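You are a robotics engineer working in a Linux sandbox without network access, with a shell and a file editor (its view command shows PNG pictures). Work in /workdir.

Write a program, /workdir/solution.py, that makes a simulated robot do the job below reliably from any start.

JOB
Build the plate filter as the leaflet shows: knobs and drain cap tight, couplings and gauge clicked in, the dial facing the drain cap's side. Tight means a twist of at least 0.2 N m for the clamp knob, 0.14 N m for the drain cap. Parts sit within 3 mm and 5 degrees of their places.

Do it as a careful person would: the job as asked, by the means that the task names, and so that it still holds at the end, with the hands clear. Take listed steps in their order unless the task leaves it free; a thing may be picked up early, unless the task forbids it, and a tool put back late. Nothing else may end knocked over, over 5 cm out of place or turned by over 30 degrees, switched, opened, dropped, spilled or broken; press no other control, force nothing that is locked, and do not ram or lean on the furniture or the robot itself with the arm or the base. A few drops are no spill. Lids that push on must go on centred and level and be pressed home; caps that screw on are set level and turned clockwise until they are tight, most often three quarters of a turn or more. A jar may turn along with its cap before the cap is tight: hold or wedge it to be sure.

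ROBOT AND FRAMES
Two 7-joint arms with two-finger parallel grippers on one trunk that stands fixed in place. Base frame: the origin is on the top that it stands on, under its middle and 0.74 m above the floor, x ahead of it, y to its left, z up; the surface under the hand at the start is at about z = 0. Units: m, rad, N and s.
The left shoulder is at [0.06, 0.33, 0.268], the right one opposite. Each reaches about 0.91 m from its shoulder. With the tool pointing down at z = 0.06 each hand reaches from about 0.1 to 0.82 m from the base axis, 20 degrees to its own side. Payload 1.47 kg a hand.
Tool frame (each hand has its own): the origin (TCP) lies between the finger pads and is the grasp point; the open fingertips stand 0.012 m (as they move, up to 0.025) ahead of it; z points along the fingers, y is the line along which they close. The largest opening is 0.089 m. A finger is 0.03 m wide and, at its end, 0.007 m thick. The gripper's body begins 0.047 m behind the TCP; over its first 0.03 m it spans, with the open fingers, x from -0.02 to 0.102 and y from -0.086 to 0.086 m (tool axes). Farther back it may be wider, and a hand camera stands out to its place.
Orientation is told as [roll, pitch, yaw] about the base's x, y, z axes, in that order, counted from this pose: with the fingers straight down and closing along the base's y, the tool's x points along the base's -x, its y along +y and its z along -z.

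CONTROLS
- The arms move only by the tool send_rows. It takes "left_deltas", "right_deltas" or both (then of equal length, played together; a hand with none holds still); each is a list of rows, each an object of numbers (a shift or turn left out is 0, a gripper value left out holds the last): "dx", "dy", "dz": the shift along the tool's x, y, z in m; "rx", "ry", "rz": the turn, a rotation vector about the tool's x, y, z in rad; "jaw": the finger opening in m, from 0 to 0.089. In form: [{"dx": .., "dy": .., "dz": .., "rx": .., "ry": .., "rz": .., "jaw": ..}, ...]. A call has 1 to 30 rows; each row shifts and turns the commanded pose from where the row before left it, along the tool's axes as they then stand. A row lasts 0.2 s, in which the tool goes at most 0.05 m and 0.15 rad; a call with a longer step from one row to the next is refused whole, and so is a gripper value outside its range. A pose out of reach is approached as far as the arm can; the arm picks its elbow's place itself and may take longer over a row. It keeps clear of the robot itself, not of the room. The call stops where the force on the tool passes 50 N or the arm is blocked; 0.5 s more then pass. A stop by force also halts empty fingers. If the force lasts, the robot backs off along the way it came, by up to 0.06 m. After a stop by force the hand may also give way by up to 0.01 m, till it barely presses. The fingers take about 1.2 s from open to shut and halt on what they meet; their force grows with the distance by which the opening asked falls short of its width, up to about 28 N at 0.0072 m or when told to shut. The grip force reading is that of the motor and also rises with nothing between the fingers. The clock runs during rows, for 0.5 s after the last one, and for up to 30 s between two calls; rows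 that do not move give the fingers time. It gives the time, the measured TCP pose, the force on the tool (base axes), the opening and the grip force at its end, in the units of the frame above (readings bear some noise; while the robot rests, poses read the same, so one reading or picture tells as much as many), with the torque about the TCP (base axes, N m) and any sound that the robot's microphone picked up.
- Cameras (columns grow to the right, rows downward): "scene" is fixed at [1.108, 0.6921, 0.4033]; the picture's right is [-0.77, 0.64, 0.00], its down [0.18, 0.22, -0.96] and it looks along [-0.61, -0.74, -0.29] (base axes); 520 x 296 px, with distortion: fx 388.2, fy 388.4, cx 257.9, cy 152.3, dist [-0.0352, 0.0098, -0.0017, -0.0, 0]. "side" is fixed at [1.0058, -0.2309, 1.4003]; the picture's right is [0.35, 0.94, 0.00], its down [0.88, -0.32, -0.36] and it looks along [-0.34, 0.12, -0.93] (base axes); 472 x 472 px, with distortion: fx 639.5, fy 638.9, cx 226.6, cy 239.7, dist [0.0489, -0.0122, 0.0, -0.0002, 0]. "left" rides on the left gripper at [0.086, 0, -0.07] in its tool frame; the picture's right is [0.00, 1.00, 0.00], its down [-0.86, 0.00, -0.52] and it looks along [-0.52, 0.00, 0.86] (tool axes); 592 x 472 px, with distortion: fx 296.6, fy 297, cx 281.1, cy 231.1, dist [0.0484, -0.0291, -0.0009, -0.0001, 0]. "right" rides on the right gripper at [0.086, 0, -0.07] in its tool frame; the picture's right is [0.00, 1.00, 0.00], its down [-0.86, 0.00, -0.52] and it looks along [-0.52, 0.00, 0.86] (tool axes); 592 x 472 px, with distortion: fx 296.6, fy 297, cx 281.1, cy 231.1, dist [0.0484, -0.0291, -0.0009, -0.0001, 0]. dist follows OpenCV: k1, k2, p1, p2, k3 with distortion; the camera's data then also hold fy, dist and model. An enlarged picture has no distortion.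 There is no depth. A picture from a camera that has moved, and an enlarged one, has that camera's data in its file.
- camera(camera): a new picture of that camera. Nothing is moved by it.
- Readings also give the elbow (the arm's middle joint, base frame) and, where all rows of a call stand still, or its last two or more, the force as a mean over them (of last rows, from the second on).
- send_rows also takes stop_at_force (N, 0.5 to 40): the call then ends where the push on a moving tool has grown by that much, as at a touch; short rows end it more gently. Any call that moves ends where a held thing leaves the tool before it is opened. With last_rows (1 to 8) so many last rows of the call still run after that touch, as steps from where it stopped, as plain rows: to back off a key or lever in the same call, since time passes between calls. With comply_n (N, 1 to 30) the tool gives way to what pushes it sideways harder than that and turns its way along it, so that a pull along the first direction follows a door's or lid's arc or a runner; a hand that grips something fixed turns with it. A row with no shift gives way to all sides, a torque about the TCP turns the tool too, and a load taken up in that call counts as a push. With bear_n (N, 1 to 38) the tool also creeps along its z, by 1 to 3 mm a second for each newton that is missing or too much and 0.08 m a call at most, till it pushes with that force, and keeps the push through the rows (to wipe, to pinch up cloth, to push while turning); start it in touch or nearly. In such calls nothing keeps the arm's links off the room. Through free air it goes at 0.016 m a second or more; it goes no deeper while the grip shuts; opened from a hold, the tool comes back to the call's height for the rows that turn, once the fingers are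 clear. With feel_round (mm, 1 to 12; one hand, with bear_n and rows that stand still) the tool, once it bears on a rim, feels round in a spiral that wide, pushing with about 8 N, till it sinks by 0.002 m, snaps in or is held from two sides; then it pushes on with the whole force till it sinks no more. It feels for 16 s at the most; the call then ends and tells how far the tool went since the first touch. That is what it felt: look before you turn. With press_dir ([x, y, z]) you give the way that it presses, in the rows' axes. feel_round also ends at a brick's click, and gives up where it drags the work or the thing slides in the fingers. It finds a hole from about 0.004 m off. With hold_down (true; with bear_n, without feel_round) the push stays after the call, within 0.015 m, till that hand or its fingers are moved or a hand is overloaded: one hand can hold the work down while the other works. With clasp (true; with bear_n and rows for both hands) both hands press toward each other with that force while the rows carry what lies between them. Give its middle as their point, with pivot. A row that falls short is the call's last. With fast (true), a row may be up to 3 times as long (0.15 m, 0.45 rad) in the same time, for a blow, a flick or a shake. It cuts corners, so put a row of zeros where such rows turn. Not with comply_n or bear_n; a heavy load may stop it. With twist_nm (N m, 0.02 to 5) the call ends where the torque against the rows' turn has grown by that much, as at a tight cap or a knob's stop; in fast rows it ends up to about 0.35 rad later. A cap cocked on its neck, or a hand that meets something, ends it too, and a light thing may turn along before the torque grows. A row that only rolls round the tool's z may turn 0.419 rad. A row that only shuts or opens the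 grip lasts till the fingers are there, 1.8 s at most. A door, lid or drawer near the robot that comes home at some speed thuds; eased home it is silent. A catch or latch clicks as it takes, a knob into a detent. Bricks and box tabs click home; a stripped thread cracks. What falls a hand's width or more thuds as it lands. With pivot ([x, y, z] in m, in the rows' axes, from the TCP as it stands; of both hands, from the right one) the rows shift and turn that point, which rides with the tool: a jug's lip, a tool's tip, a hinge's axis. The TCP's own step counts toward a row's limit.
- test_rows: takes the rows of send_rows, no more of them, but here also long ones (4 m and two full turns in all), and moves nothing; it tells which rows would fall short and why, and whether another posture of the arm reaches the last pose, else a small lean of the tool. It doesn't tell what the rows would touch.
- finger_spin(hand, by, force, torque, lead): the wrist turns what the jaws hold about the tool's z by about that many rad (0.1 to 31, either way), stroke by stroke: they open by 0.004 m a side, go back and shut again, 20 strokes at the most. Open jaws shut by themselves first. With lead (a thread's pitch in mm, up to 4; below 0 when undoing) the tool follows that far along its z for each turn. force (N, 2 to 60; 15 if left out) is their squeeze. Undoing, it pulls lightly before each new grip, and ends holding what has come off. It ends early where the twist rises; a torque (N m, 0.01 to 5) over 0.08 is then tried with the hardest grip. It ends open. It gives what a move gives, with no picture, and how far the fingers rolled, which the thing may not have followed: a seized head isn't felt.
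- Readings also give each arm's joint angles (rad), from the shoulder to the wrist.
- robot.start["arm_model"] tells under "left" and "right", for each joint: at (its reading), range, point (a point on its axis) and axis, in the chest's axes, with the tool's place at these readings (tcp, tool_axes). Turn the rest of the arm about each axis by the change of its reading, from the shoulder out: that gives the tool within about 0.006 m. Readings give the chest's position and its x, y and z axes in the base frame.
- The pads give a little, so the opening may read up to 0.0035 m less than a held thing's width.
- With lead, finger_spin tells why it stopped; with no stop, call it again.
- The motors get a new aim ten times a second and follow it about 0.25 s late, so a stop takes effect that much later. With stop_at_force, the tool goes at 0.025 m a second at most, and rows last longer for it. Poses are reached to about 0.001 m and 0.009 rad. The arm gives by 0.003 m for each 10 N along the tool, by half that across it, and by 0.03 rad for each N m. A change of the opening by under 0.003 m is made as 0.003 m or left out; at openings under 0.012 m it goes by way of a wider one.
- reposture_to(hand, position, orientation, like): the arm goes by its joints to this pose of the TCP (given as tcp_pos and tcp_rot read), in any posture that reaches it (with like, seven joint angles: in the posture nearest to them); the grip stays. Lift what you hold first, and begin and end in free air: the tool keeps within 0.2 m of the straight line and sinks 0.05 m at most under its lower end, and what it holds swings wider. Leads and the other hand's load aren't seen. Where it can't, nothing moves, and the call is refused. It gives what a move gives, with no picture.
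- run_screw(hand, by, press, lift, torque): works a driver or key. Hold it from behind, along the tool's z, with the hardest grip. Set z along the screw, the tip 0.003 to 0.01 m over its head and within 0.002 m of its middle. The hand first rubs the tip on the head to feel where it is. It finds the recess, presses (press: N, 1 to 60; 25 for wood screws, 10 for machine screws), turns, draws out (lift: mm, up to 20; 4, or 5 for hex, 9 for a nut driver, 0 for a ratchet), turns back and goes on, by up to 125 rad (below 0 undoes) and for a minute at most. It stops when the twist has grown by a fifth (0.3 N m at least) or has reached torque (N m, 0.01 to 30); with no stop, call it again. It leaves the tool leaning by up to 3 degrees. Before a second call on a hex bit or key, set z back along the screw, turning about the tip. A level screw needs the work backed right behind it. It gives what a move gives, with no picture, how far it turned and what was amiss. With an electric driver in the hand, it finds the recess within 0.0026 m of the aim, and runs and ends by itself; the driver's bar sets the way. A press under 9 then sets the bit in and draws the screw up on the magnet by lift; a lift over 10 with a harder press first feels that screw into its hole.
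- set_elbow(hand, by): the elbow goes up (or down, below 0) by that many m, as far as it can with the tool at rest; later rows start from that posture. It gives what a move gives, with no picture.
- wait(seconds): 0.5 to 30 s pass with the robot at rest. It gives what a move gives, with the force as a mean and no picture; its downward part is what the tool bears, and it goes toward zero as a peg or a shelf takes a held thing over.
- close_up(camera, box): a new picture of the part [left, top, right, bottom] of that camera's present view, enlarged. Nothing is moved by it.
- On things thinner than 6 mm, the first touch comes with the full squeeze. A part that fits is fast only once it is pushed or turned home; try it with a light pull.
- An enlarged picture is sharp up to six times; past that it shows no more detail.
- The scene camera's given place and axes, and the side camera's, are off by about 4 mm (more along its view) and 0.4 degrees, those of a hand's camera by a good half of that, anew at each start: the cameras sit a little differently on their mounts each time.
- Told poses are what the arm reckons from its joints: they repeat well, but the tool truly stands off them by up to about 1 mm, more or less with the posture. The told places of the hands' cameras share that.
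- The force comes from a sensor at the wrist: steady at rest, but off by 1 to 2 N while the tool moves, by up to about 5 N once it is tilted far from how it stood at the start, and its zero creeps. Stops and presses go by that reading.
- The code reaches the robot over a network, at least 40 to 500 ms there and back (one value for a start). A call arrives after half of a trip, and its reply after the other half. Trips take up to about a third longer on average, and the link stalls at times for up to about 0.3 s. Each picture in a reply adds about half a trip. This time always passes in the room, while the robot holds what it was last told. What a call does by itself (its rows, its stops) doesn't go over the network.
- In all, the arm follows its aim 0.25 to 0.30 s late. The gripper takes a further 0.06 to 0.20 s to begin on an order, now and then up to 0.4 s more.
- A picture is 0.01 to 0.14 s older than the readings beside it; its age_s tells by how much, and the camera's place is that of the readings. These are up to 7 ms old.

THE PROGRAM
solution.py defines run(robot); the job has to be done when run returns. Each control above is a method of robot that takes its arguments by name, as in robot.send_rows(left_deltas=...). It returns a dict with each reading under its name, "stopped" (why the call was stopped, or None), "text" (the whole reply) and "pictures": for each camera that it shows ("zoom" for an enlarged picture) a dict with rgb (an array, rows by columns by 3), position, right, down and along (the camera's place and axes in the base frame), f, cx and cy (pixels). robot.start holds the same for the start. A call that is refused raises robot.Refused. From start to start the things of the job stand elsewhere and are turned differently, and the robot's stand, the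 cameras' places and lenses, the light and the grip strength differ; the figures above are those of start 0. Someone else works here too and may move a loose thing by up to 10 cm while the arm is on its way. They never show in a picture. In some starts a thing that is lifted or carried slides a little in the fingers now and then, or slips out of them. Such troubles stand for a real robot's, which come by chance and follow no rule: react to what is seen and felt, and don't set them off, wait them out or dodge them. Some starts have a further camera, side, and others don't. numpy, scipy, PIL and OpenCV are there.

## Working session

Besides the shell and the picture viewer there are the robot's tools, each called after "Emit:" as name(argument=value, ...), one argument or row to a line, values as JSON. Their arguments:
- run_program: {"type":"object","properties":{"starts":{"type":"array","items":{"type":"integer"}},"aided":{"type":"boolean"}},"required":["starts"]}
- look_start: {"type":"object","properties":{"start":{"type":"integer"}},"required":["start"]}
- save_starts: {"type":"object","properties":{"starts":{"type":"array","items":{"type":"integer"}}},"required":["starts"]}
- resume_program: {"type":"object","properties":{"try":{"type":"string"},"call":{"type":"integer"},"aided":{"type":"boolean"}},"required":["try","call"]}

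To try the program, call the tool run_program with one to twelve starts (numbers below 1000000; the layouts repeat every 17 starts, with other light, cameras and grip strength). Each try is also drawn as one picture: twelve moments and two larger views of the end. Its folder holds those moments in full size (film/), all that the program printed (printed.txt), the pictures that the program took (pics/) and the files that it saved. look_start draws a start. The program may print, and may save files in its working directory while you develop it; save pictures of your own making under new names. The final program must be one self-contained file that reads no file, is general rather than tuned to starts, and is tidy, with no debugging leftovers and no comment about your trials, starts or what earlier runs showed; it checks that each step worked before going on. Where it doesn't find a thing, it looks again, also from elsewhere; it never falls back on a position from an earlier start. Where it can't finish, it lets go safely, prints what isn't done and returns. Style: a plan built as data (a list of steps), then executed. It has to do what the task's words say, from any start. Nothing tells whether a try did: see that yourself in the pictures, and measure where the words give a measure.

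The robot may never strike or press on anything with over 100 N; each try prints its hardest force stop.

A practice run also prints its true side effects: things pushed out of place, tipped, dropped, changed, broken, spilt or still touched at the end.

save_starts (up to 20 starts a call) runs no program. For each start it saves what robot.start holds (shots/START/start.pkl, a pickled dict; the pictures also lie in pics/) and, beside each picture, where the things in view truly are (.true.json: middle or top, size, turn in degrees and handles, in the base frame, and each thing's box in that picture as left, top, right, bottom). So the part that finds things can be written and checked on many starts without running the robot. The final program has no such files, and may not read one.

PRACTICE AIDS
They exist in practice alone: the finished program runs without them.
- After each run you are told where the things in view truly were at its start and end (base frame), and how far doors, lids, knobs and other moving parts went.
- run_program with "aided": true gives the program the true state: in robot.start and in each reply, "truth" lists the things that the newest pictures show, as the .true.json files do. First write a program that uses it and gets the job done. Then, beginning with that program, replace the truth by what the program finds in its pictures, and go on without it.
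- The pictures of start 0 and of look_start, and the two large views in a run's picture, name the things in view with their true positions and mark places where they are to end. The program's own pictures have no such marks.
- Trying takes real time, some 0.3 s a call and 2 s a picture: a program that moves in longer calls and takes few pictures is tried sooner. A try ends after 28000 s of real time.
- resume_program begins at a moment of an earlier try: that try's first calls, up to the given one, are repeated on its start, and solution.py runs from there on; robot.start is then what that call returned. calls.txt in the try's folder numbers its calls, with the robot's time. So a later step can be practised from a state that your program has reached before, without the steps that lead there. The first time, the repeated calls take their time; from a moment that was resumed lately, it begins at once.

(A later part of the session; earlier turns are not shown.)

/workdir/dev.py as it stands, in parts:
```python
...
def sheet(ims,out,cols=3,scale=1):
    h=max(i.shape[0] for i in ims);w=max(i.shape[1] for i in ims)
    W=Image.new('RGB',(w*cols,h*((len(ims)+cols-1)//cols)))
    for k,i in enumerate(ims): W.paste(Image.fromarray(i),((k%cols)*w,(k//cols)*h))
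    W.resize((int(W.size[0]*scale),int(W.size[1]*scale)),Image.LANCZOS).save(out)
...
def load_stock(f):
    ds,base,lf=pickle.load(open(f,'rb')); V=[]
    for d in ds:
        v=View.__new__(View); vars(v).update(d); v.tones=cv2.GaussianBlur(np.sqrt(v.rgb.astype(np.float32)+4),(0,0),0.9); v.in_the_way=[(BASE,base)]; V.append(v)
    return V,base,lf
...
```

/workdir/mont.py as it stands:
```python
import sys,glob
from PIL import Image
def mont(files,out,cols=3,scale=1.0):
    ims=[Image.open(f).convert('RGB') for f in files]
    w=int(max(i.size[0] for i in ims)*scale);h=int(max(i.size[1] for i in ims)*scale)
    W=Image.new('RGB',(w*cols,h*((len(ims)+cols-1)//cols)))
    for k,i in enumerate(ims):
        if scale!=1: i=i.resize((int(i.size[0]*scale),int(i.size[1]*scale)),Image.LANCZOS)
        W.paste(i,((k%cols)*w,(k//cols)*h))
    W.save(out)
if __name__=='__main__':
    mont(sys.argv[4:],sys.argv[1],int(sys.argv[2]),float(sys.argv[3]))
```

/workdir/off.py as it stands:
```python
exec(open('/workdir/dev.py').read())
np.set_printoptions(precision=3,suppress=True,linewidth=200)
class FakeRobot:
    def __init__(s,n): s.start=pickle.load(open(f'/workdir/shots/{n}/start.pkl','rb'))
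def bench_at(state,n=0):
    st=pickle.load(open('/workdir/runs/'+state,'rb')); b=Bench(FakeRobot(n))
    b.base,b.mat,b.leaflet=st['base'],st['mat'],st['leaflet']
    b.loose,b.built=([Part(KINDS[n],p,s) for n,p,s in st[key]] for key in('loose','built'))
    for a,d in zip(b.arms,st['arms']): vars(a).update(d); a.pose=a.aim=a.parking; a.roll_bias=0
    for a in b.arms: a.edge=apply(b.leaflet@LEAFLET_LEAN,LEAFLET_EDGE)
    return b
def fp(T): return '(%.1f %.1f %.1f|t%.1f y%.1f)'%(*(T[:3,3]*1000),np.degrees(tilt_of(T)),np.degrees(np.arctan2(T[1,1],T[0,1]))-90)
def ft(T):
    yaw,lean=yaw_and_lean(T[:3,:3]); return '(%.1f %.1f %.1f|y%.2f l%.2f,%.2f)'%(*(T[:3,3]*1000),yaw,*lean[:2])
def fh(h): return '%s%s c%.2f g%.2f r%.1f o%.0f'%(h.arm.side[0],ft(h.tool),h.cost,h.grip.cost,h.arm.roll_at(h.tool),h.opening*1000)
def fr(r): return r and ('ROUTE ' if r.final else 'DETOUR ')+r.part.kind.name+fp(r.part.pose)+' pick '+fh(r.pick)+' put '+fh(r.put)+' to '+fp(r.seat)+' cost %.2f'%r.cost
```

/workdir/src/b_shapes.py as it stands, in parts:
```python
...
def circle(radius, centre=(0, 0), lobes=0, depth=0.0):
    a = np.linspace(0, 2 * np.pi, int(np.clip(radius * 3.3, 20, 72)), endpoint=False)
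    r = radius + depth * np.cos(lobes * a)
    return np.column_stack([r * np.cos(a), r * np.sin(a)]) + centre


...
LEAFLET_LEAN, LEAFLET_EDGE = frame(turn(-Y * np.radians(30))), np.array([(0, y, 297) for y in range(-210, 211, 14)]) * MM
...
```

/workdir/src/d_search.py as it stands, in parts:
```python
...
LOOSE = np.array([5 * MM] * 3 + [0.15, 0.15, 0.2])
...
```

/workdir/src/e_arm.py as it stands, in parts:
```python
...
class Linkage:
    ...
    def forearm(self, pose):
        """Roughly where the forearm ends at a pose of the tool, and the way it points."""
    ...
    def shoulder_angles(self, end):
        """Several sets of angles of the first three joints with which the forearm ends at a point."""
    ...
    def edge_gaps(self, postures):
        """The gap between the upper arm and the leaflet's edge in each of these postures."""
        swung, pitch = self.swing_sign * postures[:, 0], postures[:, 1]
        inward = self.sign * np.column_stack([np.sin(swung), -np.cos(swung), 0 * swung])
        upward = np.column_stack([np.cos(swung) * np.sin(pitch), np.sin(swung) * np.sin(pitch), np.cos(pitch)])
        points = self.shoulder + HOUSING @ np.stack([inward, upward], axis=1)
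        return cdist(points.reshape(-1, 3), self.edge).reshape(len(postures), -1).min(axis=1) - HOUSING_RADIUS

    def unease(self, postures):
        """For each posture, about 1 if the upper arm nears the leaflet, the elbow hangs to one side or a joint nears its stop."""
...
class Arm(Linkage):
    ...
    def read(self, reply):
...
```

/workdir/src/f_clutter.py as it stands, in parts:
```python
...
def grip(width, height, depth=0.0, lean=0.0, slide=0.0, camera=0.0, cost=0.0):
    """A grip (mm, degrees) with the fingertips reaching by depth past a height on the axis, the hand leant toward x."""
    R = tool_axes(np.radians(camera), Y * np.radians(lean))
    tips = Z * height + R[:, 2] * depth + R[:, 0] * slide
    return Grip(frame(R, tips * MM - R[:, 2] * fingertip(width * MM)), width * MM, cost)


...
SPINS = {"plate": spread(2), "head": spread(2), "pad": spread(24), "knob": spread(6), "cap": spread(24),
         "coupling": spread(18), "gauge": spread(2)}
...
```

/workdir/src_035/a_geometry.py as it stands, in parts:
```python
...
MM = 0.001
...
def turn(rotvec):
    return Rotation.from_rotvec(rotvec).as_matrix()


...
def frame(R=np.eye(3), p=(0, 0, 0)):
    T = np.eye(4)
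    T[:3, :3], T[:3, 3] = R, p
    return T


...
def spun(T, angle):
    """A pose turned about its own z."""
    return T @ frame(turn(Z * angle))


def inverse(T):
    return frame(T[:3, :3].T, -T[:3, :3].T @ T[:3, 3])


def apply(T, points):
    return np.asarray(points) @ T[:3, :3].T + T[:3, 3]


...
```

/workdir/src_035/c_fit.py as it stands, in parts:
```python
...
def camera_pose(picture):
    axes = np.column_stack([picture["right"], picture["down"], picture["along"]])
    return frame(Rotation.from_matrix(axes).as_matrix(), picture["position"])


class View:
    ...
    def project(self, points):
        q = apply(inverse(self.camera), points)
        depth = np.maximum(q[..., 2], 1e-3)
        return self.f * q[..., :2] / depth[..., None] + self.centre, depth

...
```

```bash
cd /workdir && cat dev.py t1.py; sed -n '/def leaflet_shape/,/^BASE/p' src/b_shapes.py; ls shots/12/pics; cat src/c_fit.py
```

```text
import pickle,sys,time,glob,os
for f in sorted(glob.glob('/workdir/src/*.py')): exec(compile(open(f).read(),f,'exec'))
from xl import rpy
from PIL import Image
from tt import truth
TN={'feed plate':'feed plate','drain plate':'drain plate','coarse pad':'coarse pad','fine pad':'fine pad','filter head':'head','clamp knob':'knob','drain cap':'drain cap','inlet coupling':'red coupling','outlet coupling':'blue coupling'}
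def draw(v,things,scale=1):
    im=cv2.resize(v.rgb,None,fx=scale,fy=scale).copy()
    for shape,pose in things:
        m=EdgeMatch(shape,pose,v,0.001)
        if m.count:
            px,_=v.project(apply(pose,m.points)); vote=m.pull(pose,0.0003)[2]
            for p,w in zip(px,vote): cv2.circle(im,tuple(int(round(x)) for x in (p+0.5)*scale-0.5),1,(0,255,255) if w>0.4 else (255,0,255),-1)
    return im
def sheet(ims,out,cols=3,scale=1):
    h=max(i.shape[0] for i in ims);w=max(i.shape[1] for i in ims)
    W=Image.new('RGB',(w*cols,h*((len(ims)+cols-1)//cols)))
    for k,i in enumerate(ims): W.paste(Image.fromarray(i),((k%cols)*w,(k//cols)*h))
    W.resize((int(W.size[0]*scale),int(W.size[1]*scale)),Image.LANCZOS).save(out)
def compare(parts,T,verbose=True):
    used=set();bad=[];out=[]
    for t in T:
        c=[p for p in parts if p.kind.name==TN[t['name']]]
        cen=lambda p: apply(p.pose,(p.kind.shape.skin.min(0)+p.kind.shape.skin.max(0))/2)
        p=min(c,key=lambda p:np.linalg.norm(cen(p)-t['centre']),default=None)
        if p is None or np.linalg.norm(cen(p)-t['centre'])>0.012: bad.append(('MISS',t['name'],t['centre'])); continue
        used.add(id(p)); tilt=np.degrees(np.arccos(np.clip(p.pose[2,2],-1,1)))
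        e=np.linalg.norm(cen(p)-t['centre'])*1000
        out.append('%s %.2f e%.0f t%+.0f'%(p.kind.name[:6],p.score,e,tilt-t['tilt']))
    for p in parts:
        if id(p) not in used: bad.append(('extra',p.kind.name,p.middle.round(3).tolist(),round(p.score,2),round(np.degrees(np.arccos(np.clip(p.pose[2,2],-1,1))))))
    if verbose: print('  ','; '.join(out))
    print('  ',bad)
def load_stock(f):
    ds,base,lf=pickle.load(open(f,'rb')); V=[]
    for d in ds:
        v=View.__new__(View); vars(v).update(d); v.tones=cv2.GaussianBlur(np.sqrt(v.rgb.astype(np.float32)+4),(0,0),0.9); v.in_the_way=[(BASE,base)]; V.append(v)
    return V,base,lf
COL=dict(green=(0,120,0),orange=(255,128,0),brown=(130,80,30),yellow=(255,255,0),red=(255,0,0),blue=(0,0,255),white=(255,255,255),steel=(170,170,170),grey=(90,90,90),black=(0,0,0))
def labels(v):
    colour_mask(v,('red',)); return np.array([COL[n] for n in COLOUR_NAMES],np.uint8)[v.labels]
import json
def pic_view(run,n,side,state=None,opening=0.089):
    d=json.load(open(f'/workdir/runs/{run}/pics/{n:03d}_zoom.json')); d['rgb']=np.array(Image.open(f'/workdir/runs/{run}/pics/{n:03d}_zoom.png').convert('RGB'))
    st=pickle.load(open(state or sorted(glob.glob(f'/workdir/runs/{run}/step*.pkl'))[-1],'rb')); a=st['arms'][side=='right']
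    Rc=np.column_stack([d['right'],d['down'],d['along']]); M=np.column_stack([[0,1,0],[-0.856,0,-0.517],[-0.517,0,0.856]])
    R=Rotation.from_matrix(Rc@M.T).as_matrix()
    return View(d,a['mount_error'],frame(R,np.array(d['position'])-R@CAMERA),opening,a['gains'])
exec(open('dev.py').read())
np.set_printoptions(precision=3,suppress=True)
for f in sys.argv[1:]:
    V,base,lf=load_stock(f); n=int(f.split('start')[1].split('/')[0])
    t=time.time();P=find_parts(V,KINDS.values(),base,lf);print(f,'%.1fs'%(time.time()-t))
    compare(P,truth(n%17),verbose=len(sys.argv)<4)
def leaflet_shape():
    """The leaflet's board, upright on the middle of its lower edge, facing x."""
    s = Shape(150)
    for h in range(0, 297, 27):
        s.prism(rectangle(-12, 0, -210, 210, per_side=24), h, h + 27)
    s.prisms = [s.prisms[0][:2] + (0, 297 * MM)]
    return s


def flange(thickness, middle):
    outline = lozenge(27.9, 11.9, ROD_SPAN)
    s = Shape(middle).prism(outline, 0, thickness).edge(outline, thickness - 0.3).edge(outline, 0.3)
    for side in (-1, 1):
        s.edge(circle(4.7, (0, side * ROD_SPAN)), thickness)
    return s


def plate_shape():
    s = flange(PLATE_FLOOR, 5).cone(27.5, PLATE_FLOOR, 27.5, 10.5, outlined=False)
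    return s.edge(circle(27.8), 10.8).edge(circle(25.2), 11)


def head_shape():
    s = flange(HEAD_THICKNESS, 10).cone(11, HEAD_THICKNESS, 11, HEAD_TOP)
    return s.edge(circle(11), HEAD_TOP).edge(circle(6.8), HEAD_TOP).bore(5.4, HEAD_TOP - 1.5)


def pad_shape():
    return Shape(3).cone(22.9, 0.7, 22.9, 5.3).edge(circle(22.9), 5.3).edge(circle(22.9), 0.7)


def knob_shape():
    s = Shape(20).cone(8.4, 0, 8.4, 19.5).cone(12.5, 19.5, 12.5, 29.5, outlined=False)
    s.edge(circle(8.4), 0).edge(circle(8.4), 3.5).edge(circle(12.4, lobes=6, depth=1.18), 30)
    for height in (19.5, 28.5):
        star = circle(13.9, lobes=6, depth=1.18)
        s.edge(star, height)
        s.skin = np.vstack([s.skin, s.points[-len(star):]])
    return s


def cap_shape():
    s = Shape(8.5, rough=0.5).cone(13.15, 0, 13.15, 15.6).cone(13.1, 15.6, 12, 16.9, outlined=False)
    for height in (0, 11, 15.6):
        s.edge(circle(13.1), height)
    return s.edge(circle(12.1), 16.9)


def plug(s):
    return s.cone(3.1, 0, 5, 2.9).cone(5, 2.9, 5, PLUG).edge(circle(3.1), 0)


def coupling_shape():
    s = plug(Shape(21.2, rough=0.3)).cone(9.95, 14.9, 9.95, 27.7).edge(circle(9.8), 14.8).edge(circle(9.8), 27.8)
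    for height in (28, 35, 42):
        s.cone(5.1, height, 4.1, height + 7).edge(circle(5.1), height)
    return s.edge(circle(4.1), 49).edge(circle(2.9), 49)


def gauge_shape():
    """The gauge, its dial facing x."""
    s = plug(Shape(45)).cone(7.8, PLUG, 7.8, 35).edge(circle(7.8), PLUG).cone(20, -7.6, 20, 7.6, SIDEWAYS)
    for side in (-1, 1):
        s.edge(circle(20), side * 7.6, SIDEWAYS).edge(circle(18.6), side * 9.1, SIDEWAYS)
    return s


BASE, MAT_SHAPE, ROOM, LEAFLET = base_shape(), mat_shape(), room_shape(), leaflet_shape()
000_left.json
000_left.png
000_left.true.json
000_right.json
000_right.png
000_right.true.json
000_scene.json
000_scene.png
000_scene.true.json
000_side.json
000_side.png
000_side.true.json


# ---------------------------------------------------------------- fitting shapes to pictures

def fingertip(opening):
    """How far the fingertips stand ahead of the TCP at this opening."""
    return float(np.sqrt(0.0547 ** 2 - (opening / 2 - 0.0095) ** 2)) - 0.0294


def finger_boxes(opening):
    """The fingers and their links as (middle, half size) in the tool frame."""
    tip, w = fingertip(opening), opening / 2
    spans = [((-0.015, w, tip - 0.04), (0.015, w + 0.007, tip)),
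             ((-0.009, w, tip - 0.04), (0.009, w + 0.013, tip - 0.007)),
             ((-0.014, w, -0.05), (0.014, w + 0.02, tip - 0.035)),
             ((-0.007, w, -0.08), (0.007, w + 0.046, tip - 0.05))]
    return [((np.add(lo, hi) / 2) * (1, side, 1), np.subtract(hi, lo) / 2) for lo, hi in spans for side in (-1, 1)]


def camera_pose(picture):
    axes = np.column_stack([picture["right"], picture["down"], picture["along"]])
    return frame(Rotation.from_matrix(axes).as_matrix(), picture["position"])


class View:
    """An undistorted picture of a hand camera, with the hand's pose and opening when it was taken."""

    def __init__(self, picture, mount_error, tool, opening, gains=1.0):
        self.rgb = np.asarray(picture["rgb"])
        self.f, self.centre = picture["f"], np.array([picture["cx"], picture["cy"]])
        self.told = camera_pose(picture)
        self.camera = self.told @ mount_error
        self.tool, self.opening = tool, opening
        self.tones = cv2.GaussianBlur(np.sqrt(self.rgb.astype(np.float32) + 4), (0, 0), 0.9)
        self.in_the_way, self.gains, self.labels, self.maps = [], gains, None, None

    @property
    def eye(self):
        return self.camera[:3, 3]

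    def project(self, points):
        q = apply(inverse(self.camera), points)
        depth = np.maximum(q[..., 2], 1e-3)
        return self.f * q[..., :2] / depth[..., None] + self.centre, depth

    def on_level(self, pixels, height):
        """Where the rays of these pixels meet a level plane."""
        q = (np.asarray(pixels, float) - self.centre) / self.f
        rays = np.concatenate([q, np.ones_like(q[..., :1])], axis=-1) @ self.camera[:3, :3].T
        return self.eye + rays * ((height - self.eye[2]) / np.minimum(rays[..., 2:], -1e-3))

    def shows(self, points):
        """Which points lie in the picture, hidden neither by a finger nor by a known thing."""
        pixels, _ = self.project(points)
        seen = np.all((pixels > 3) & (pixels < np.array(self.rgb.shape[1::-1]) - 4), axis=1)
        to_tool = inverse(self.tool)
        eye = apply(to_tool, self.eye)
        rays = apply(to_tool, points) - eye + 1e-9
        for middle, half in finger_boxes(self.opening + 2 * MM):
            half = half + (MM, 0, MM)
            a, b = (middle - half - eye) / rays, (middle + half - eye) / rays
            near, far = np.minimum(a, b).max(axis=1), np.maximum(a, b).min(axis=1)
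            seen &= ~((near < far) & (near < 1))
        for shape, pose in self.in_the_way:
            q, e = apply(inverse(pose), points), apply(inverse(pose), self.eye)
            way = unit(e - q)
            nearest = np.maximum(np.sum((shape.middle - q) * way, axis=1), 0)
            close = seen & (np.linalg.norm(q + way * nearest[:, None] - shape.middle, axis=1) < shape.reach)
            steps = np.maximum(nearest[close, None] + np.arange(-shape.reach, shape.reach, 4 * MM), 2.5 * MM)
            seen[close] = np.all(shape.distance(q[close, None] + way[close, None] * steps[..., None]) > 0.3 * MM, axis=1)
        return seen

    def sample(self, image, pixels):
        pixels = pixels.astype(np.float32)
        return cv2.remap(image, pixels[..., 0], pixels[..., 1], cv2.INTER_LINEAR, borderMode=cv2.BORDER_REPLICATE)


class EdgeMatch:
    """A shape's visible edge points in one view, each with the picture's edges found across it."""

    PEAKS = 5

    def __init__(self, shape, pose, view, reach):
        self.view = view
        eye = apply(inverse(pose), view.eye)
        points, tangents = shape.edges_from(eye)
        keep = view.shows(apply(pose, points))
        keep[keep] = ~shape.hides(points[keep], eye)
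        self.points = points[keep]
        self.count = len(self.points)
        if not self.count:
            return
        pixels, depth = view.project(apply(pose, self.points))
        along = unit(view.project(apply(pose, self.points + 1e-4 * tangents[keep]))[0] - pixels)
        self.normals = along[:, ::-1] * (1, -1)
        self.pixel_size = depth / view.f
        half = int(np.clip(reach / np.median(self.pixel_size), 5, 70))
        across = pixels[:, None] + np.arange(-half, half + 1)[None, :, None] * self.normals[:, None]
        profile = sum(view.sample(view.tones, across + k * along[:, None]) for k in (-2, -1, 0, 1, 2)) / 5
        slope = np.linalg.norm(profile[:, 2:] - profile[:, :-2], axis=2) / 2
        a, b, c = slope[:, :-2], slope[:, 1:-1], slope[:, 2:]
        peaks = np.where((b >= a) & (b > c), b, 0)
        best = np.argsort(-peaks, axis=1)[:, :self.PEAKS]
        a, b, c, peaks = (np.take_along_axis(m, best, 1) for m in (a, b, c, peaks))
        offsets = best + 2 - half + np.clip((a - c) / np.minimum(2 * (a - 2 * b + c), -1e-6), -0.5, 0.5)
        self.found = np.sum(pixels * self.normals, axis=1)[:, None] + offsets
        self.strength = peaks ** 2 / (peaks ** 2 + 0.25 ** 2) * (0.6 + 0.4 * peaks / (peaks.max(1, keepdims=True) + 1e-6))

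    def pull(self, pose, scale):
        """Per point: how far off the picture's edge is (m), how sure that is, and the way it is measured."""
        world = apply(pose, self.points)
        pixels, _ = self.view.project(world)
        gaps = (self.found - np.sum(pixels * self.normals, axis=1)[:, None]) * self.pixel_size[:, None]
        scale = np.maximum(scale, 0.8 * self.pixel_size)[:, None]
        votes = self.strength * np.exp(-0.5 * (gaps / scale) ** 2)
        total = votes.sum(axis=1)
        slant = -np.sum(self.normals * (pixels - self.view.centre), axis=1) / self.view.f
        way = np.column_stack([self.normals, slant]) @ self.view.camera[:3, :3].T
        return np.sum(votes * gaps, axis=1) / (total + 1e-9), total / (total + 0.2), votes.max(axis=1), world, way


COARSE = (3 * MM, 1.6 * MM, 0.8 * MM, 0.4 * MM, 0.25 * MM)
FINE = COARSE[1:]


def fit(shape, pose, views, slack, scales=COARSE, axes=np.eye(3), calibrate=False):
    """Move a shape's pose till its edges lie on those of the pictures. Gives the pose and a score, 0 to 1.

    slack holds how far the first guess may be off: three shifts and three turns along the axes given.
    With calibrate, the views' common camera mounting is corrected as well.
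    """
    slack = np.concatenate([slack, [4 * MM] * 3, [0.008] * 3] if calibrate else [slack])
    basis = np.kron(np.eye(len(slack) // 3), axes)
    prior, gone, score = basis @ np.diag(slack ** -2.0) @ basis.T, np.zeros(len(slack)), 0.0
    for scale in np.maximum(scales, shape.rough):
        matches = [m for m in (EdgeMatch(shape, pose, v, 3 * scale) for v in views) if m.count]
        if sum(m.count for m in matches) < 15:
            return pose, 0.0
        for _ in range(5):
            middle = apply(pose, shape.middle)
            normal, push, support = prior, -prior @ gone, []
            for m in matches:
                gap, weight, vote, world, way = m.pull(pose, scale)
                J = [way, np.cross(world - middle, way)]
                if calibrate:
                    camera = m.view.camera[:3, :3]
                    J += [-way @ camera, -np.cross(world - m.view.eye, way) @ camera]
                J = np.hstack(J)
                weight = weight / (2.5 * scale) ** 2
                normal = normal + J.T @ (J * weight[:, None])
                push = push + J.T @ (gap * weight)
                support.append(vote)
            step = np.linalg.solve(normal, push)
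            gone += step
            R = turn(step[3:6])
            pose = frame(R, middle + step[:3] - R @ middle) @ pose
            if calibrate:
                for view in views:
                    view.camera = view.camera @ frame(turn(step[9:]), step[6:9])
            score = float(np.concatenate(support).mean())
    return pose, score
```

View /workdir/runs/036_start12/film.png

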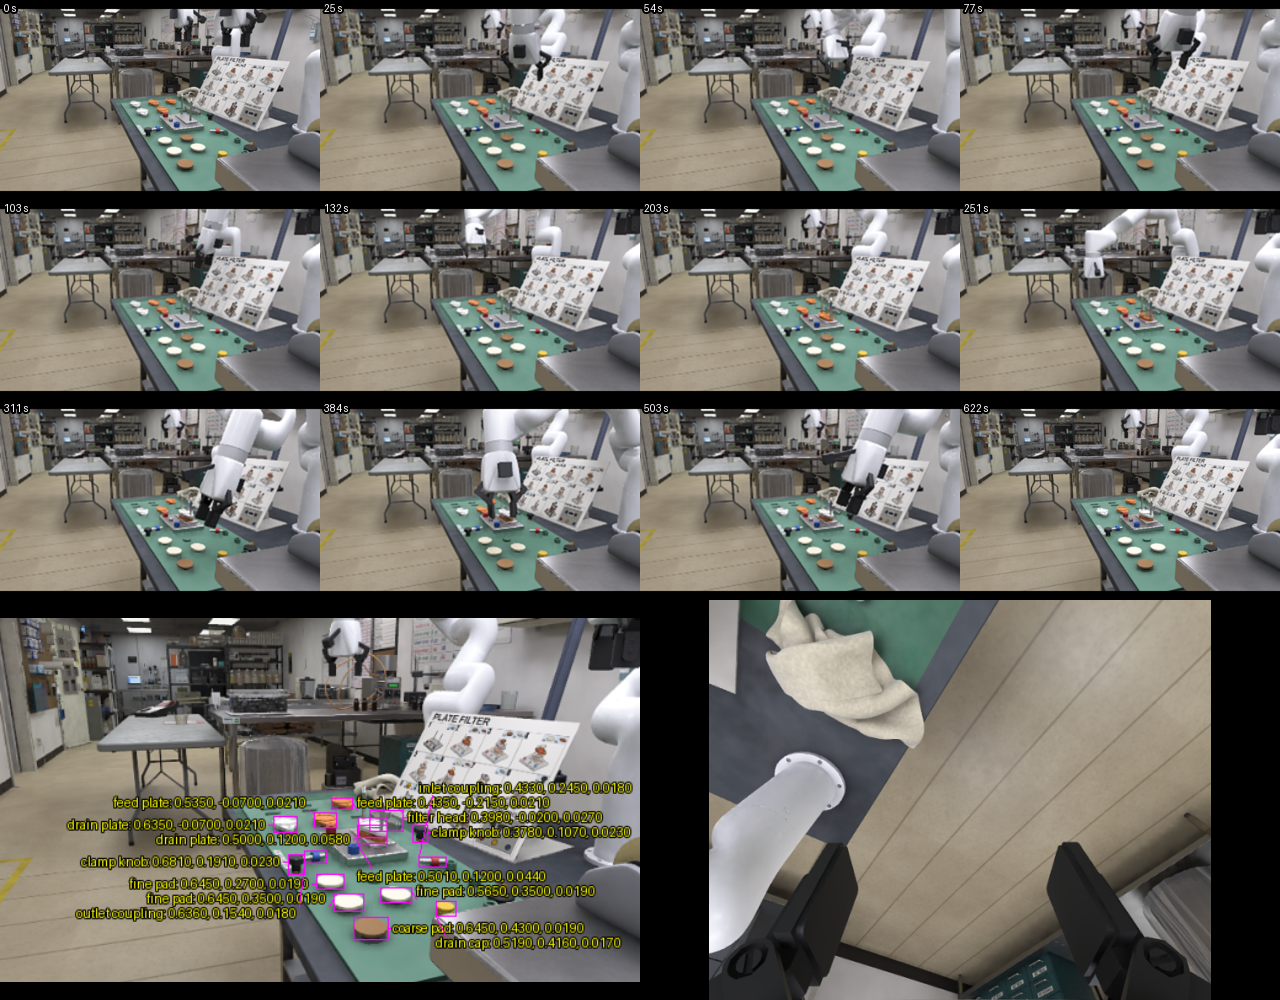

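```bash
cd /workdir && cat > /tmp/c2.py <<'E'
exec(open('/workdir/off.py').read())
import re
def outline(lf):
    pts=[(0,y,0) for y in np.linspace(-210,210,30)]+[(0,y,297) for y in np.linspace(-210,210,30)]+[(0,s*210,z) for s in(-1,1) for z in np.linspace(0,297,20)]
    return apply(lf@LEAFLET_LEAN,np.array(pts)*MM)
ims=[]
for n in (12,13,15,8,11,0):
    V,base,lf=load_stock(sorted(glob.glob(f'runs/036_start{n}/stock*.pkl'))[0])
    d=pickle.load(open(f'shots/{n}/start.pkl','rb'))['pictures']['scene']
    if n==12: print({k:v for k,v in d.items() if k!='rgb'})
    im=cv2.resize(np.array(d['rgb']),None,fx=3,fy=3,interpolation=cv2.INTER_CUBIC)
    q=apply(inverse(camera_pose(d)),outline(lf))
    px=cv2.projectPoints(q,np.zeros(3),np.zeros(3),np.array([[d['f'],0,d['cx']],[0,d.get('fy',d['f']),d['cy']],[0,0,1]]),np.array(d.get('dist',[0,0,0,0,0]),float))[0][:,0]
    for p in px: cv2.circle(im,tuple(int(round(x)) for x in (p+0.5)*3-0.5),2,(255,0,255),-1)
    c=((px.min(0)+px.max(0))/2*3).astype(int); x0=np.clip(c[0]-300,0,im.shape[1]-600); y0=np.clip(c[1]-250,0,im.shape[0]-500)
    ims.append(im[y0:y0+500,x0:x0+600])
sheet(ims,'v/a.png',3,0.8)
V,base,lf=load_stock(sorted(glob.glob(f'runs/036_start12/stock*.pkl'))[0])
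ims=[]
for v in V:
    im=v.rgb.copy()
    for p in v.project(outline(lf))[0]:
        if np.abs(p).max()<5000: cv2.circle(im,tuple(int(round(x)) for x in p),4,(255,0,255),-1)
    ims.append(im)
sheet(ims,'v/b.png',4,0.55)
E
python /tmp/c2.py
```

```text
{'position': array([0.884, 0.928, 0.336]), 'right': array([-0.947,  0.321,  0.   ]), 'down': array([ 0.08 ,  0.235, -0.969]), 'along': array([-0.311, -0.917, -0.248]), 'f': 375.5, 'cx': 257.9, 'cy': 152.3, 'fy': 375.7, 'dist': array([-0.035,  0.01 , -0.002, -0.   ,  0.   ]), 'model': 'radial', 'age_s': 0.022}
```

View /workdir/v/a.png

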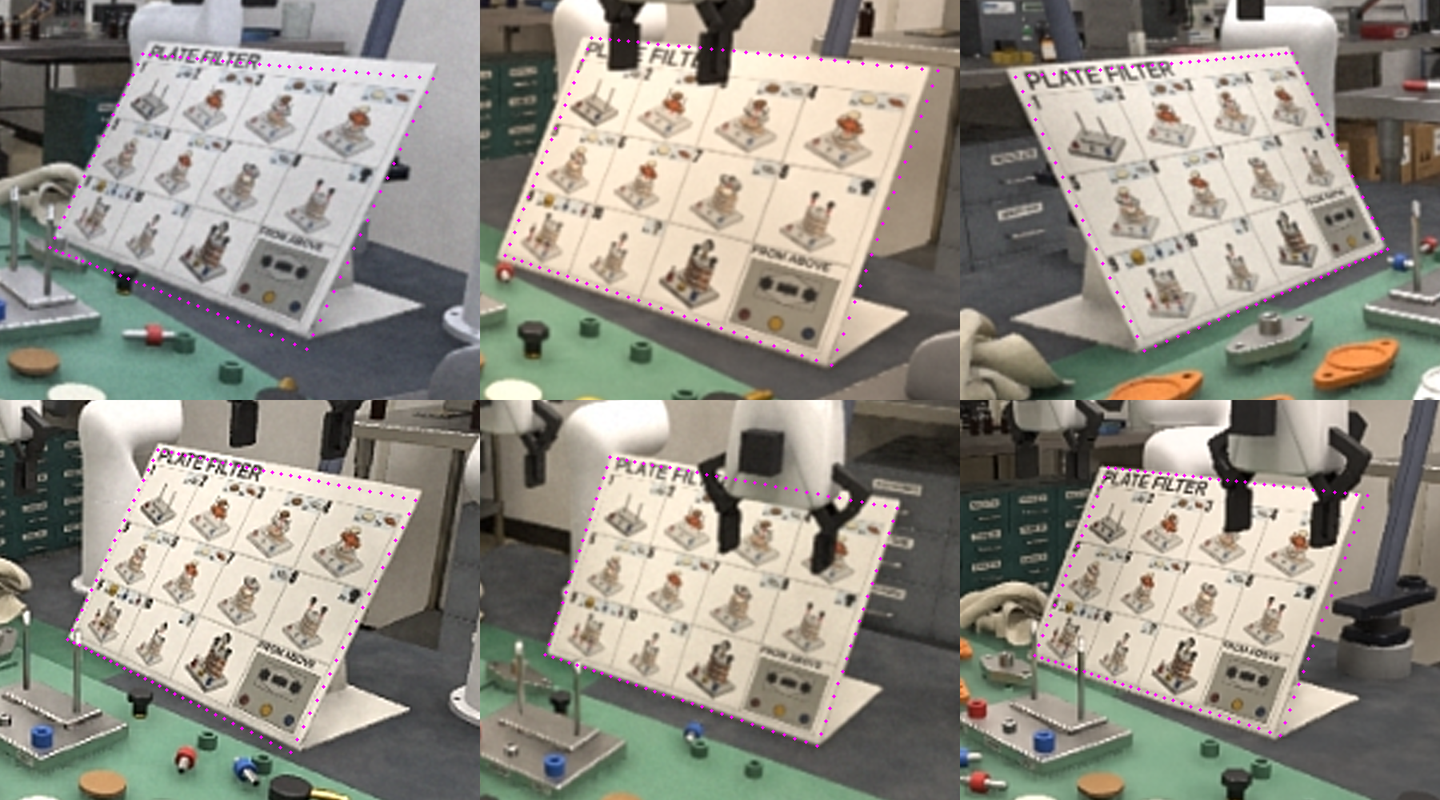

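View /workdir/v/b.png

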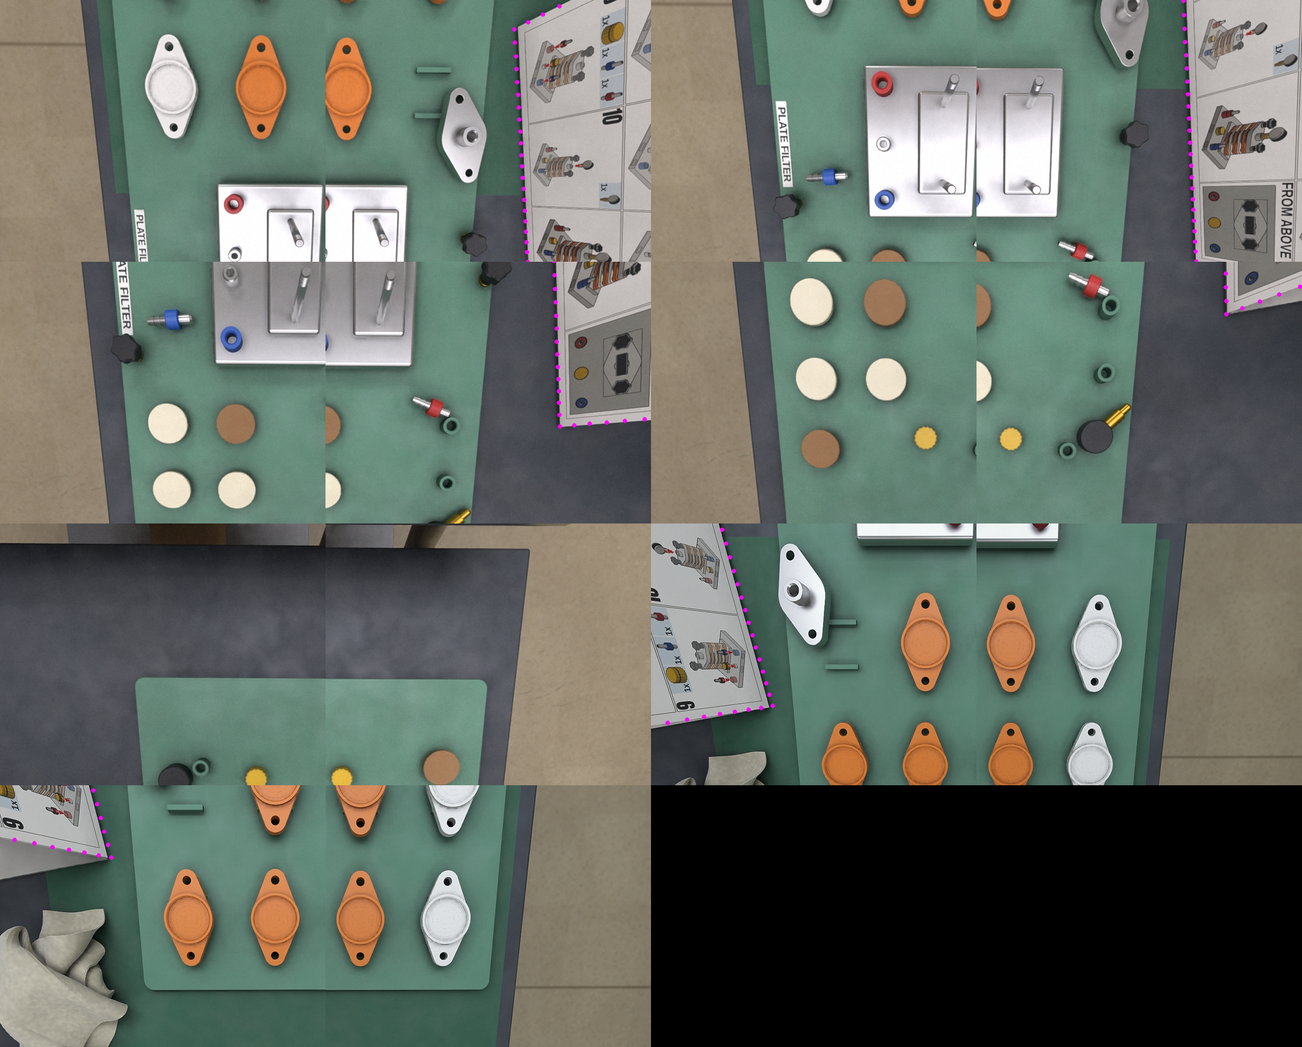

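```bash
cd /workdir && cat > /tmp/c3.py <<'E'
exec(open('/workdir/off.py').read())
def outline(lf):
    pts=[(0,y,0) for y in np.linspace(-210,210,30)]+[(0,y,297) for y in np.linspace(-210,210,30)]+[(0,s*210,z) for s in(-1,1) for z in np.linspace(0,297,20)]
    return apply(lf@LEAFLET_LEAN,np.array(pts)*MM)
ims=[]
for r in ('034_start12','035_start12','036_start12'):
  V,base,lf=load_stock(sorted(glob.glob(f'runs/{r}/stock*.pkl'))[0]); print(r,fp(base),fp(lf))
  for k in (1,5,7,10):
    v=V[k]; im=v.rgb.copy()
    for p in v.project(outline(lf))[0]:
        if np.abs(p).max()<5000: cv2.circle(im,tuple(int(round(x)) for x in p),4,(255,0,255),-1)
    ims.append(im)
sheet(ims,'v/b.png',4,0.5)
E
python /tmp/c3.py; python mont.py v/a.png 3 1 runs/034_start12/pics/000_scene.png runs/036_start12/pics/000_scene.png shots/12/pics/000_scene.png 2>&1 | tail -1; ls runs/036_start12/pics | head -5; ls runs/036_start12/film
```

```text
034_start12 (499.9 118.4 8.0|t0.0 y-0.1) (309.8 30.7 0.0|t0.0 y10.4)
035_start12 (500.1 118.3 8.0|t0.0 y0.3) (306.5 45.2 0.0|t0.0 y10.8)
036_start12 (500.2 118.5 8.0|t0.0 y-0.0) (302.1 62.7 0.0|t0.0 y10.5)
000_left.json
000_left.png
000_right.json
000_right.png
000_scene.json
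00_0s.png
01_25s.png
02_54s.png
03_77s.png
04_103s.png
05_132s.png
06_203s.png
07_251s.png
08_311s.png
09_384s.png
10_503s.png
11_622s.png
```

View /workdir/v/b.png

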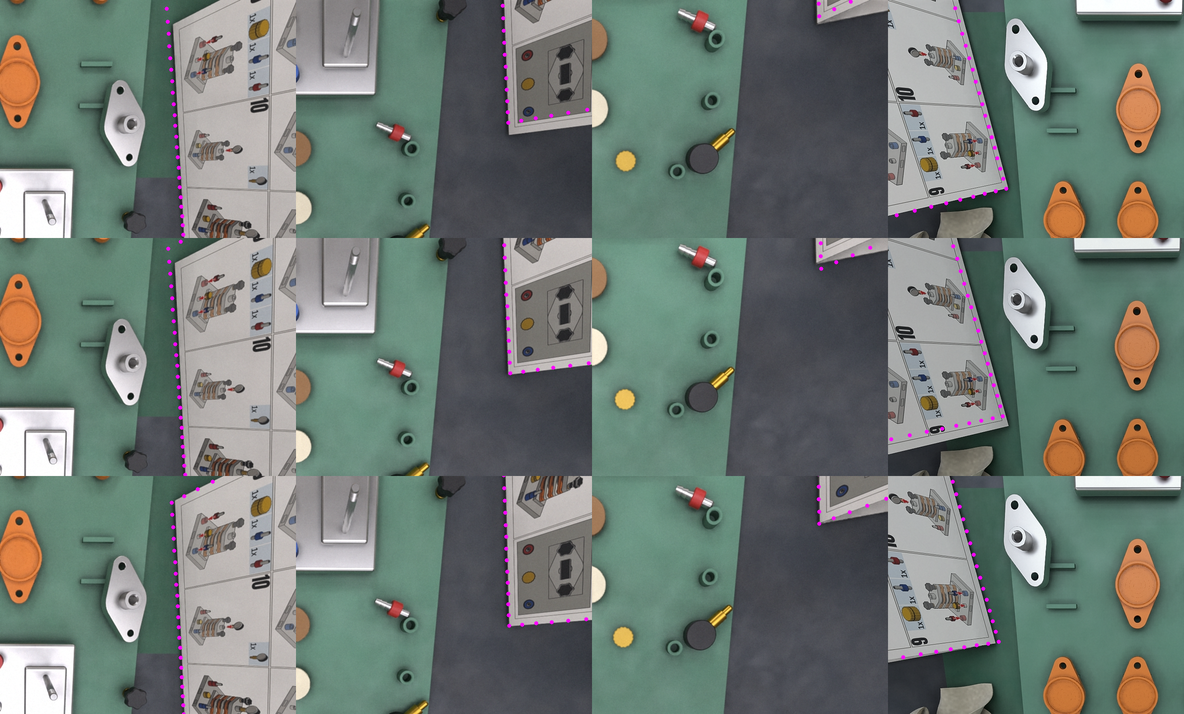

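```bash
cd /workdir
cat > lf.py <<'E'
exec(open('/workdir/off.py').read())
from scipy.optimize import minimize
def scene_leaflet(n):
    d=pickle.load(open(f'/workdir/shots/{n}/start.pkl','rb'))['pictures']['scene']
    g=cv2.GaussianBlur(np.array(d['rgb']).astype(np.float32).min(2),(0,0),0.7); g=np.sqrt(g)
    def ring(m):
        return apply(LEAFLET_LEAN,np.array([(0,y,m) for y in np.linspace(-200,200,24)]+[(0,y,297-m) for y in np.linspace(-200,200,24)]+[(0,s*(210-m),z) for s in(-1,1) for z in np.linspace(10,287,20)])*MM)
    pts=np.vstack([ring(5),ring(-6)]); k=len(pts)//2; Ci=inverse(camera_pose(d))
    def sc(P):
        c,s=np.cos(P[:,2:3]),np.sin(P[:,2:3])
        w=np.stack([P[:,0:1]+c*pts[:,0]-s*pts[:,1],P[:,1:2]+s*pts[:,0]+c*pts[:,1],0*c+pts[:,2]],-1)
        q=apply(Ci,w); u=q[...,:2]/q[...,2:]; r2=(u**2).sum(-1,keepdims=True); u=u*(1+d['dist'][0]*r2+d['dist'][1]*r2**2)
        px=(u*d['f']+(d['cx'],d['cy'])).astype(np.float32)
        v=np.vstack([cv2.remap(g,px[i:i+20000,:,0],px[i:i+20000,:,1],cv2.INTER_LINEAR,borderMode=cv2.BORDER_REPLICATE) for i in range(0,len(px),20000)])
        return np.clip(v[:,:k]-v[:,k:],-3,3).mean(1)
    P=np.array(list(itertools.product(np.arange(.2,.38,.005),np.arange(-.25,.2,.007),np.radians(np.arange(-20,21,2)))))
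    s=sc(P); return P[s.argmax()],s.max()
if __name__=='__main__':
  out={}
  for n in sorted(map(int,os.listdir('/workdir/shots'))):
    p,s=scene_leaflet(n); out[n]=p
    L=frame(turn(Z*p[2]),(p[0],p[1],0)); e=apply(L@LEAFLET_LEAN,LEAFLET_EDGE)
    print(n,n%17,(p[:2]*1000).round(),round(np.degrees(p[2])),'%.1f'%s,'to shoulders',[round(1000*np.hypot(*(e[:,:2]-(0.06,y)).T).min()) for y in(.33,-.33)])
  pickle.dump(out,open('/tmp/lf.pkl','wb'))
E
python lf.py
```

```text
0 0 [ 335. -131.] 6 2.1 to shoulders [288, 146]
1 1 [270.  16.] 2 2.3 to shoulders [122, 148]
2 2 [255.   2.] 0 1.7 to shoulders [127, 131]
3 3 [320. -40.] -4 2.5 to shoulders [196, 133]
4 4 [ 320. -110.] -2 1.7 to shoulders [254, 105]
5 5 [330. -89.] 0 2.3 to shoulders [242, 125]
6 6 [220. -54.] -12 1.7 to shoulders [159, 106]
7 7 [310. -82.] -2 1.8 to shoulders [225, 104]
8 8 [305.  23.] -6 1.5 to shoulders [145, 177]
9 9 [320. -61.] 0 2.3 to shoulders [213, 126]
10 10 [ 340. -145.] 0 1.7 to shoulders [296, 132]
11 11 [285. -40.] 2 1.7 to shoulders [179, 113]
12 12 [275.  30.] 12 1.8 to shoulders [128, 168]
13 13 [310.  30.] 10 2.4 to shoulders [137, 189]
14 14 [ 315. -131.] 2 1.6 to shoulders [275, 113]
15 15 [290.  -5.] 0 1.8 to shoulders [149, 141]
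16 16 [310. -68.] 2 1.9 to shoulders [215, 119]
17 0 [ 350. -145.] 6 2.7 to shoulders [306, 159]
18 1 [290.  23.] 2 1.8 to shoulders [126, 164]
19 2 [250.  16.] -2 2.2 to shoulders [110, 145]
20 3 [315. -40.] -4 2.7 to shoulders [193, 129]
21 4 [ 325. -117.] 0 1.9 to shoulders [264, 117]
22 5 [310. -96.] 0 1.9 to shoulders [239, 104]
23 6 [ 330. -159.] -2 1.7 to shoulders [303, 115]
24 7 [325. -75.] -4 1.5 to shoulders [227, 116]
25 8 [295.  23.] -6 1.9 to shoulders [137, 173]
26 9 [290. -68.] 0 2.2 to shoulders [205, 97]
27 10 [ 320. -138.] -2 1.7 to shoulders [280, 105]
28 11 [280. -33.] -2 2.2 to shoulders [168, 112]
29 12 [305.  65.] 10 2.7 to shoulders [105, 211]
30 13 [280.  44.] 8 1.9 to shoulders [108, 178]
31 14 [ 340. -131.] 0 2.0 to shoulders [283, 132]
32 15 [280.  -5.] 0 1.9 to shoulders [144, 135]
33 16 [295. -61.] 0 2.3 to shoulders [201, 105]
34 0 [ 330. -138.] 4 2.6 to shoulders [289, 134]
35 1 [285.   2.] 2 1.2 to shoulders [141, 144]
36 2 [255.   9.] -2 2.8 to shoulders [119, 140]
```

```bash
cd /workdir && cat > /tmp/c1.py <<'E'
exec(open('/workdir/off.py').read())
b=bench_at('036_start12/step04.pkl',12)
p=[p for p in b.loose if p.kind.name=='coarse pad'][0]; arm=b.arms[0]
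for lean in (0,10,15,20,25,30,40):
    best=[]
    for s in SPINS['pad']:
        tool=spun(p.pose,s)@grip(46,1.4,lean=lean).tool
        end,way=arm.forearm(tool); ch=arm.shoulder_angles(end); u=arm.unease(ch); k=u.argmin()
        best.append((u[k],arm.edge_gaps(ch)[k]*1000,ch[k],ft(tool)))
    print(lean,min(best,key=lambda x:x[0]))
E
python /tmp/c1.py; grep -h "leant" runs/034_start12/dbg.txt | cut -c1-420 | head -5
```

```text
0 (np.float64(7.117910941469445), np.float64(-0.8004315348985186), array([ 0.375,  0.773, -0.75 ]), '(644.1 429.9 41.7|y0.02 l-0.01,-0.03)')
10 (np.float64(4.348144972525604), np.float64(5.5890244573029015), array([ 0.432,  0.692, -0.75 ]), '(640.6 427.7 41.2|y-2.59 l0.08,-0.18)')
15 (np.float64(3.7306661274109785), np.float64(7.263920459947906), array([ 0.444,  0.669, -0.75 ]), '(638.9 426.7 40.7|y-2.59 l0.13,-0.25)')
20 (np.float64(3.3631787788511645), np.float64(8.491364076733426), array([ 0.472,  0.669, -0.75 ]), '(638.5 424.0 40.1|y-2.33 l0.25,-0.27)')
25 (np.float64(3.086195246437683), np.float64(9.727501924742587), array([ 0.521,  0.69 , -0.75 ]), '(639.4 421.1 39.4|y-2.06 l0.38,-0.24)')
30 (np.float64(2.400607013970621), np.float64(11.865772595600427), array([ 0.518,  0.644, -0.75 ]), '(632.7 432.6 38.1|y2.90 l-0.13,-0.54)')
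40 (np.float64(2.3738801304772275), np.float64(12.293677000305397), array([ 0.55 ,  0.667, -0.75 ]), '(633.8 418.9 35.9|y-2.32 l0.50,-0.51)')
  41    55   51 send3  l(532.0 326.9 272.1|y-1.575 l-0.351,0.001) r1.85 q3 0.1 e0.56 F[-0.1  0.3 -0.3] T0.0 w88.7 ['the left upper arm leant on something, up to 12 N']
```

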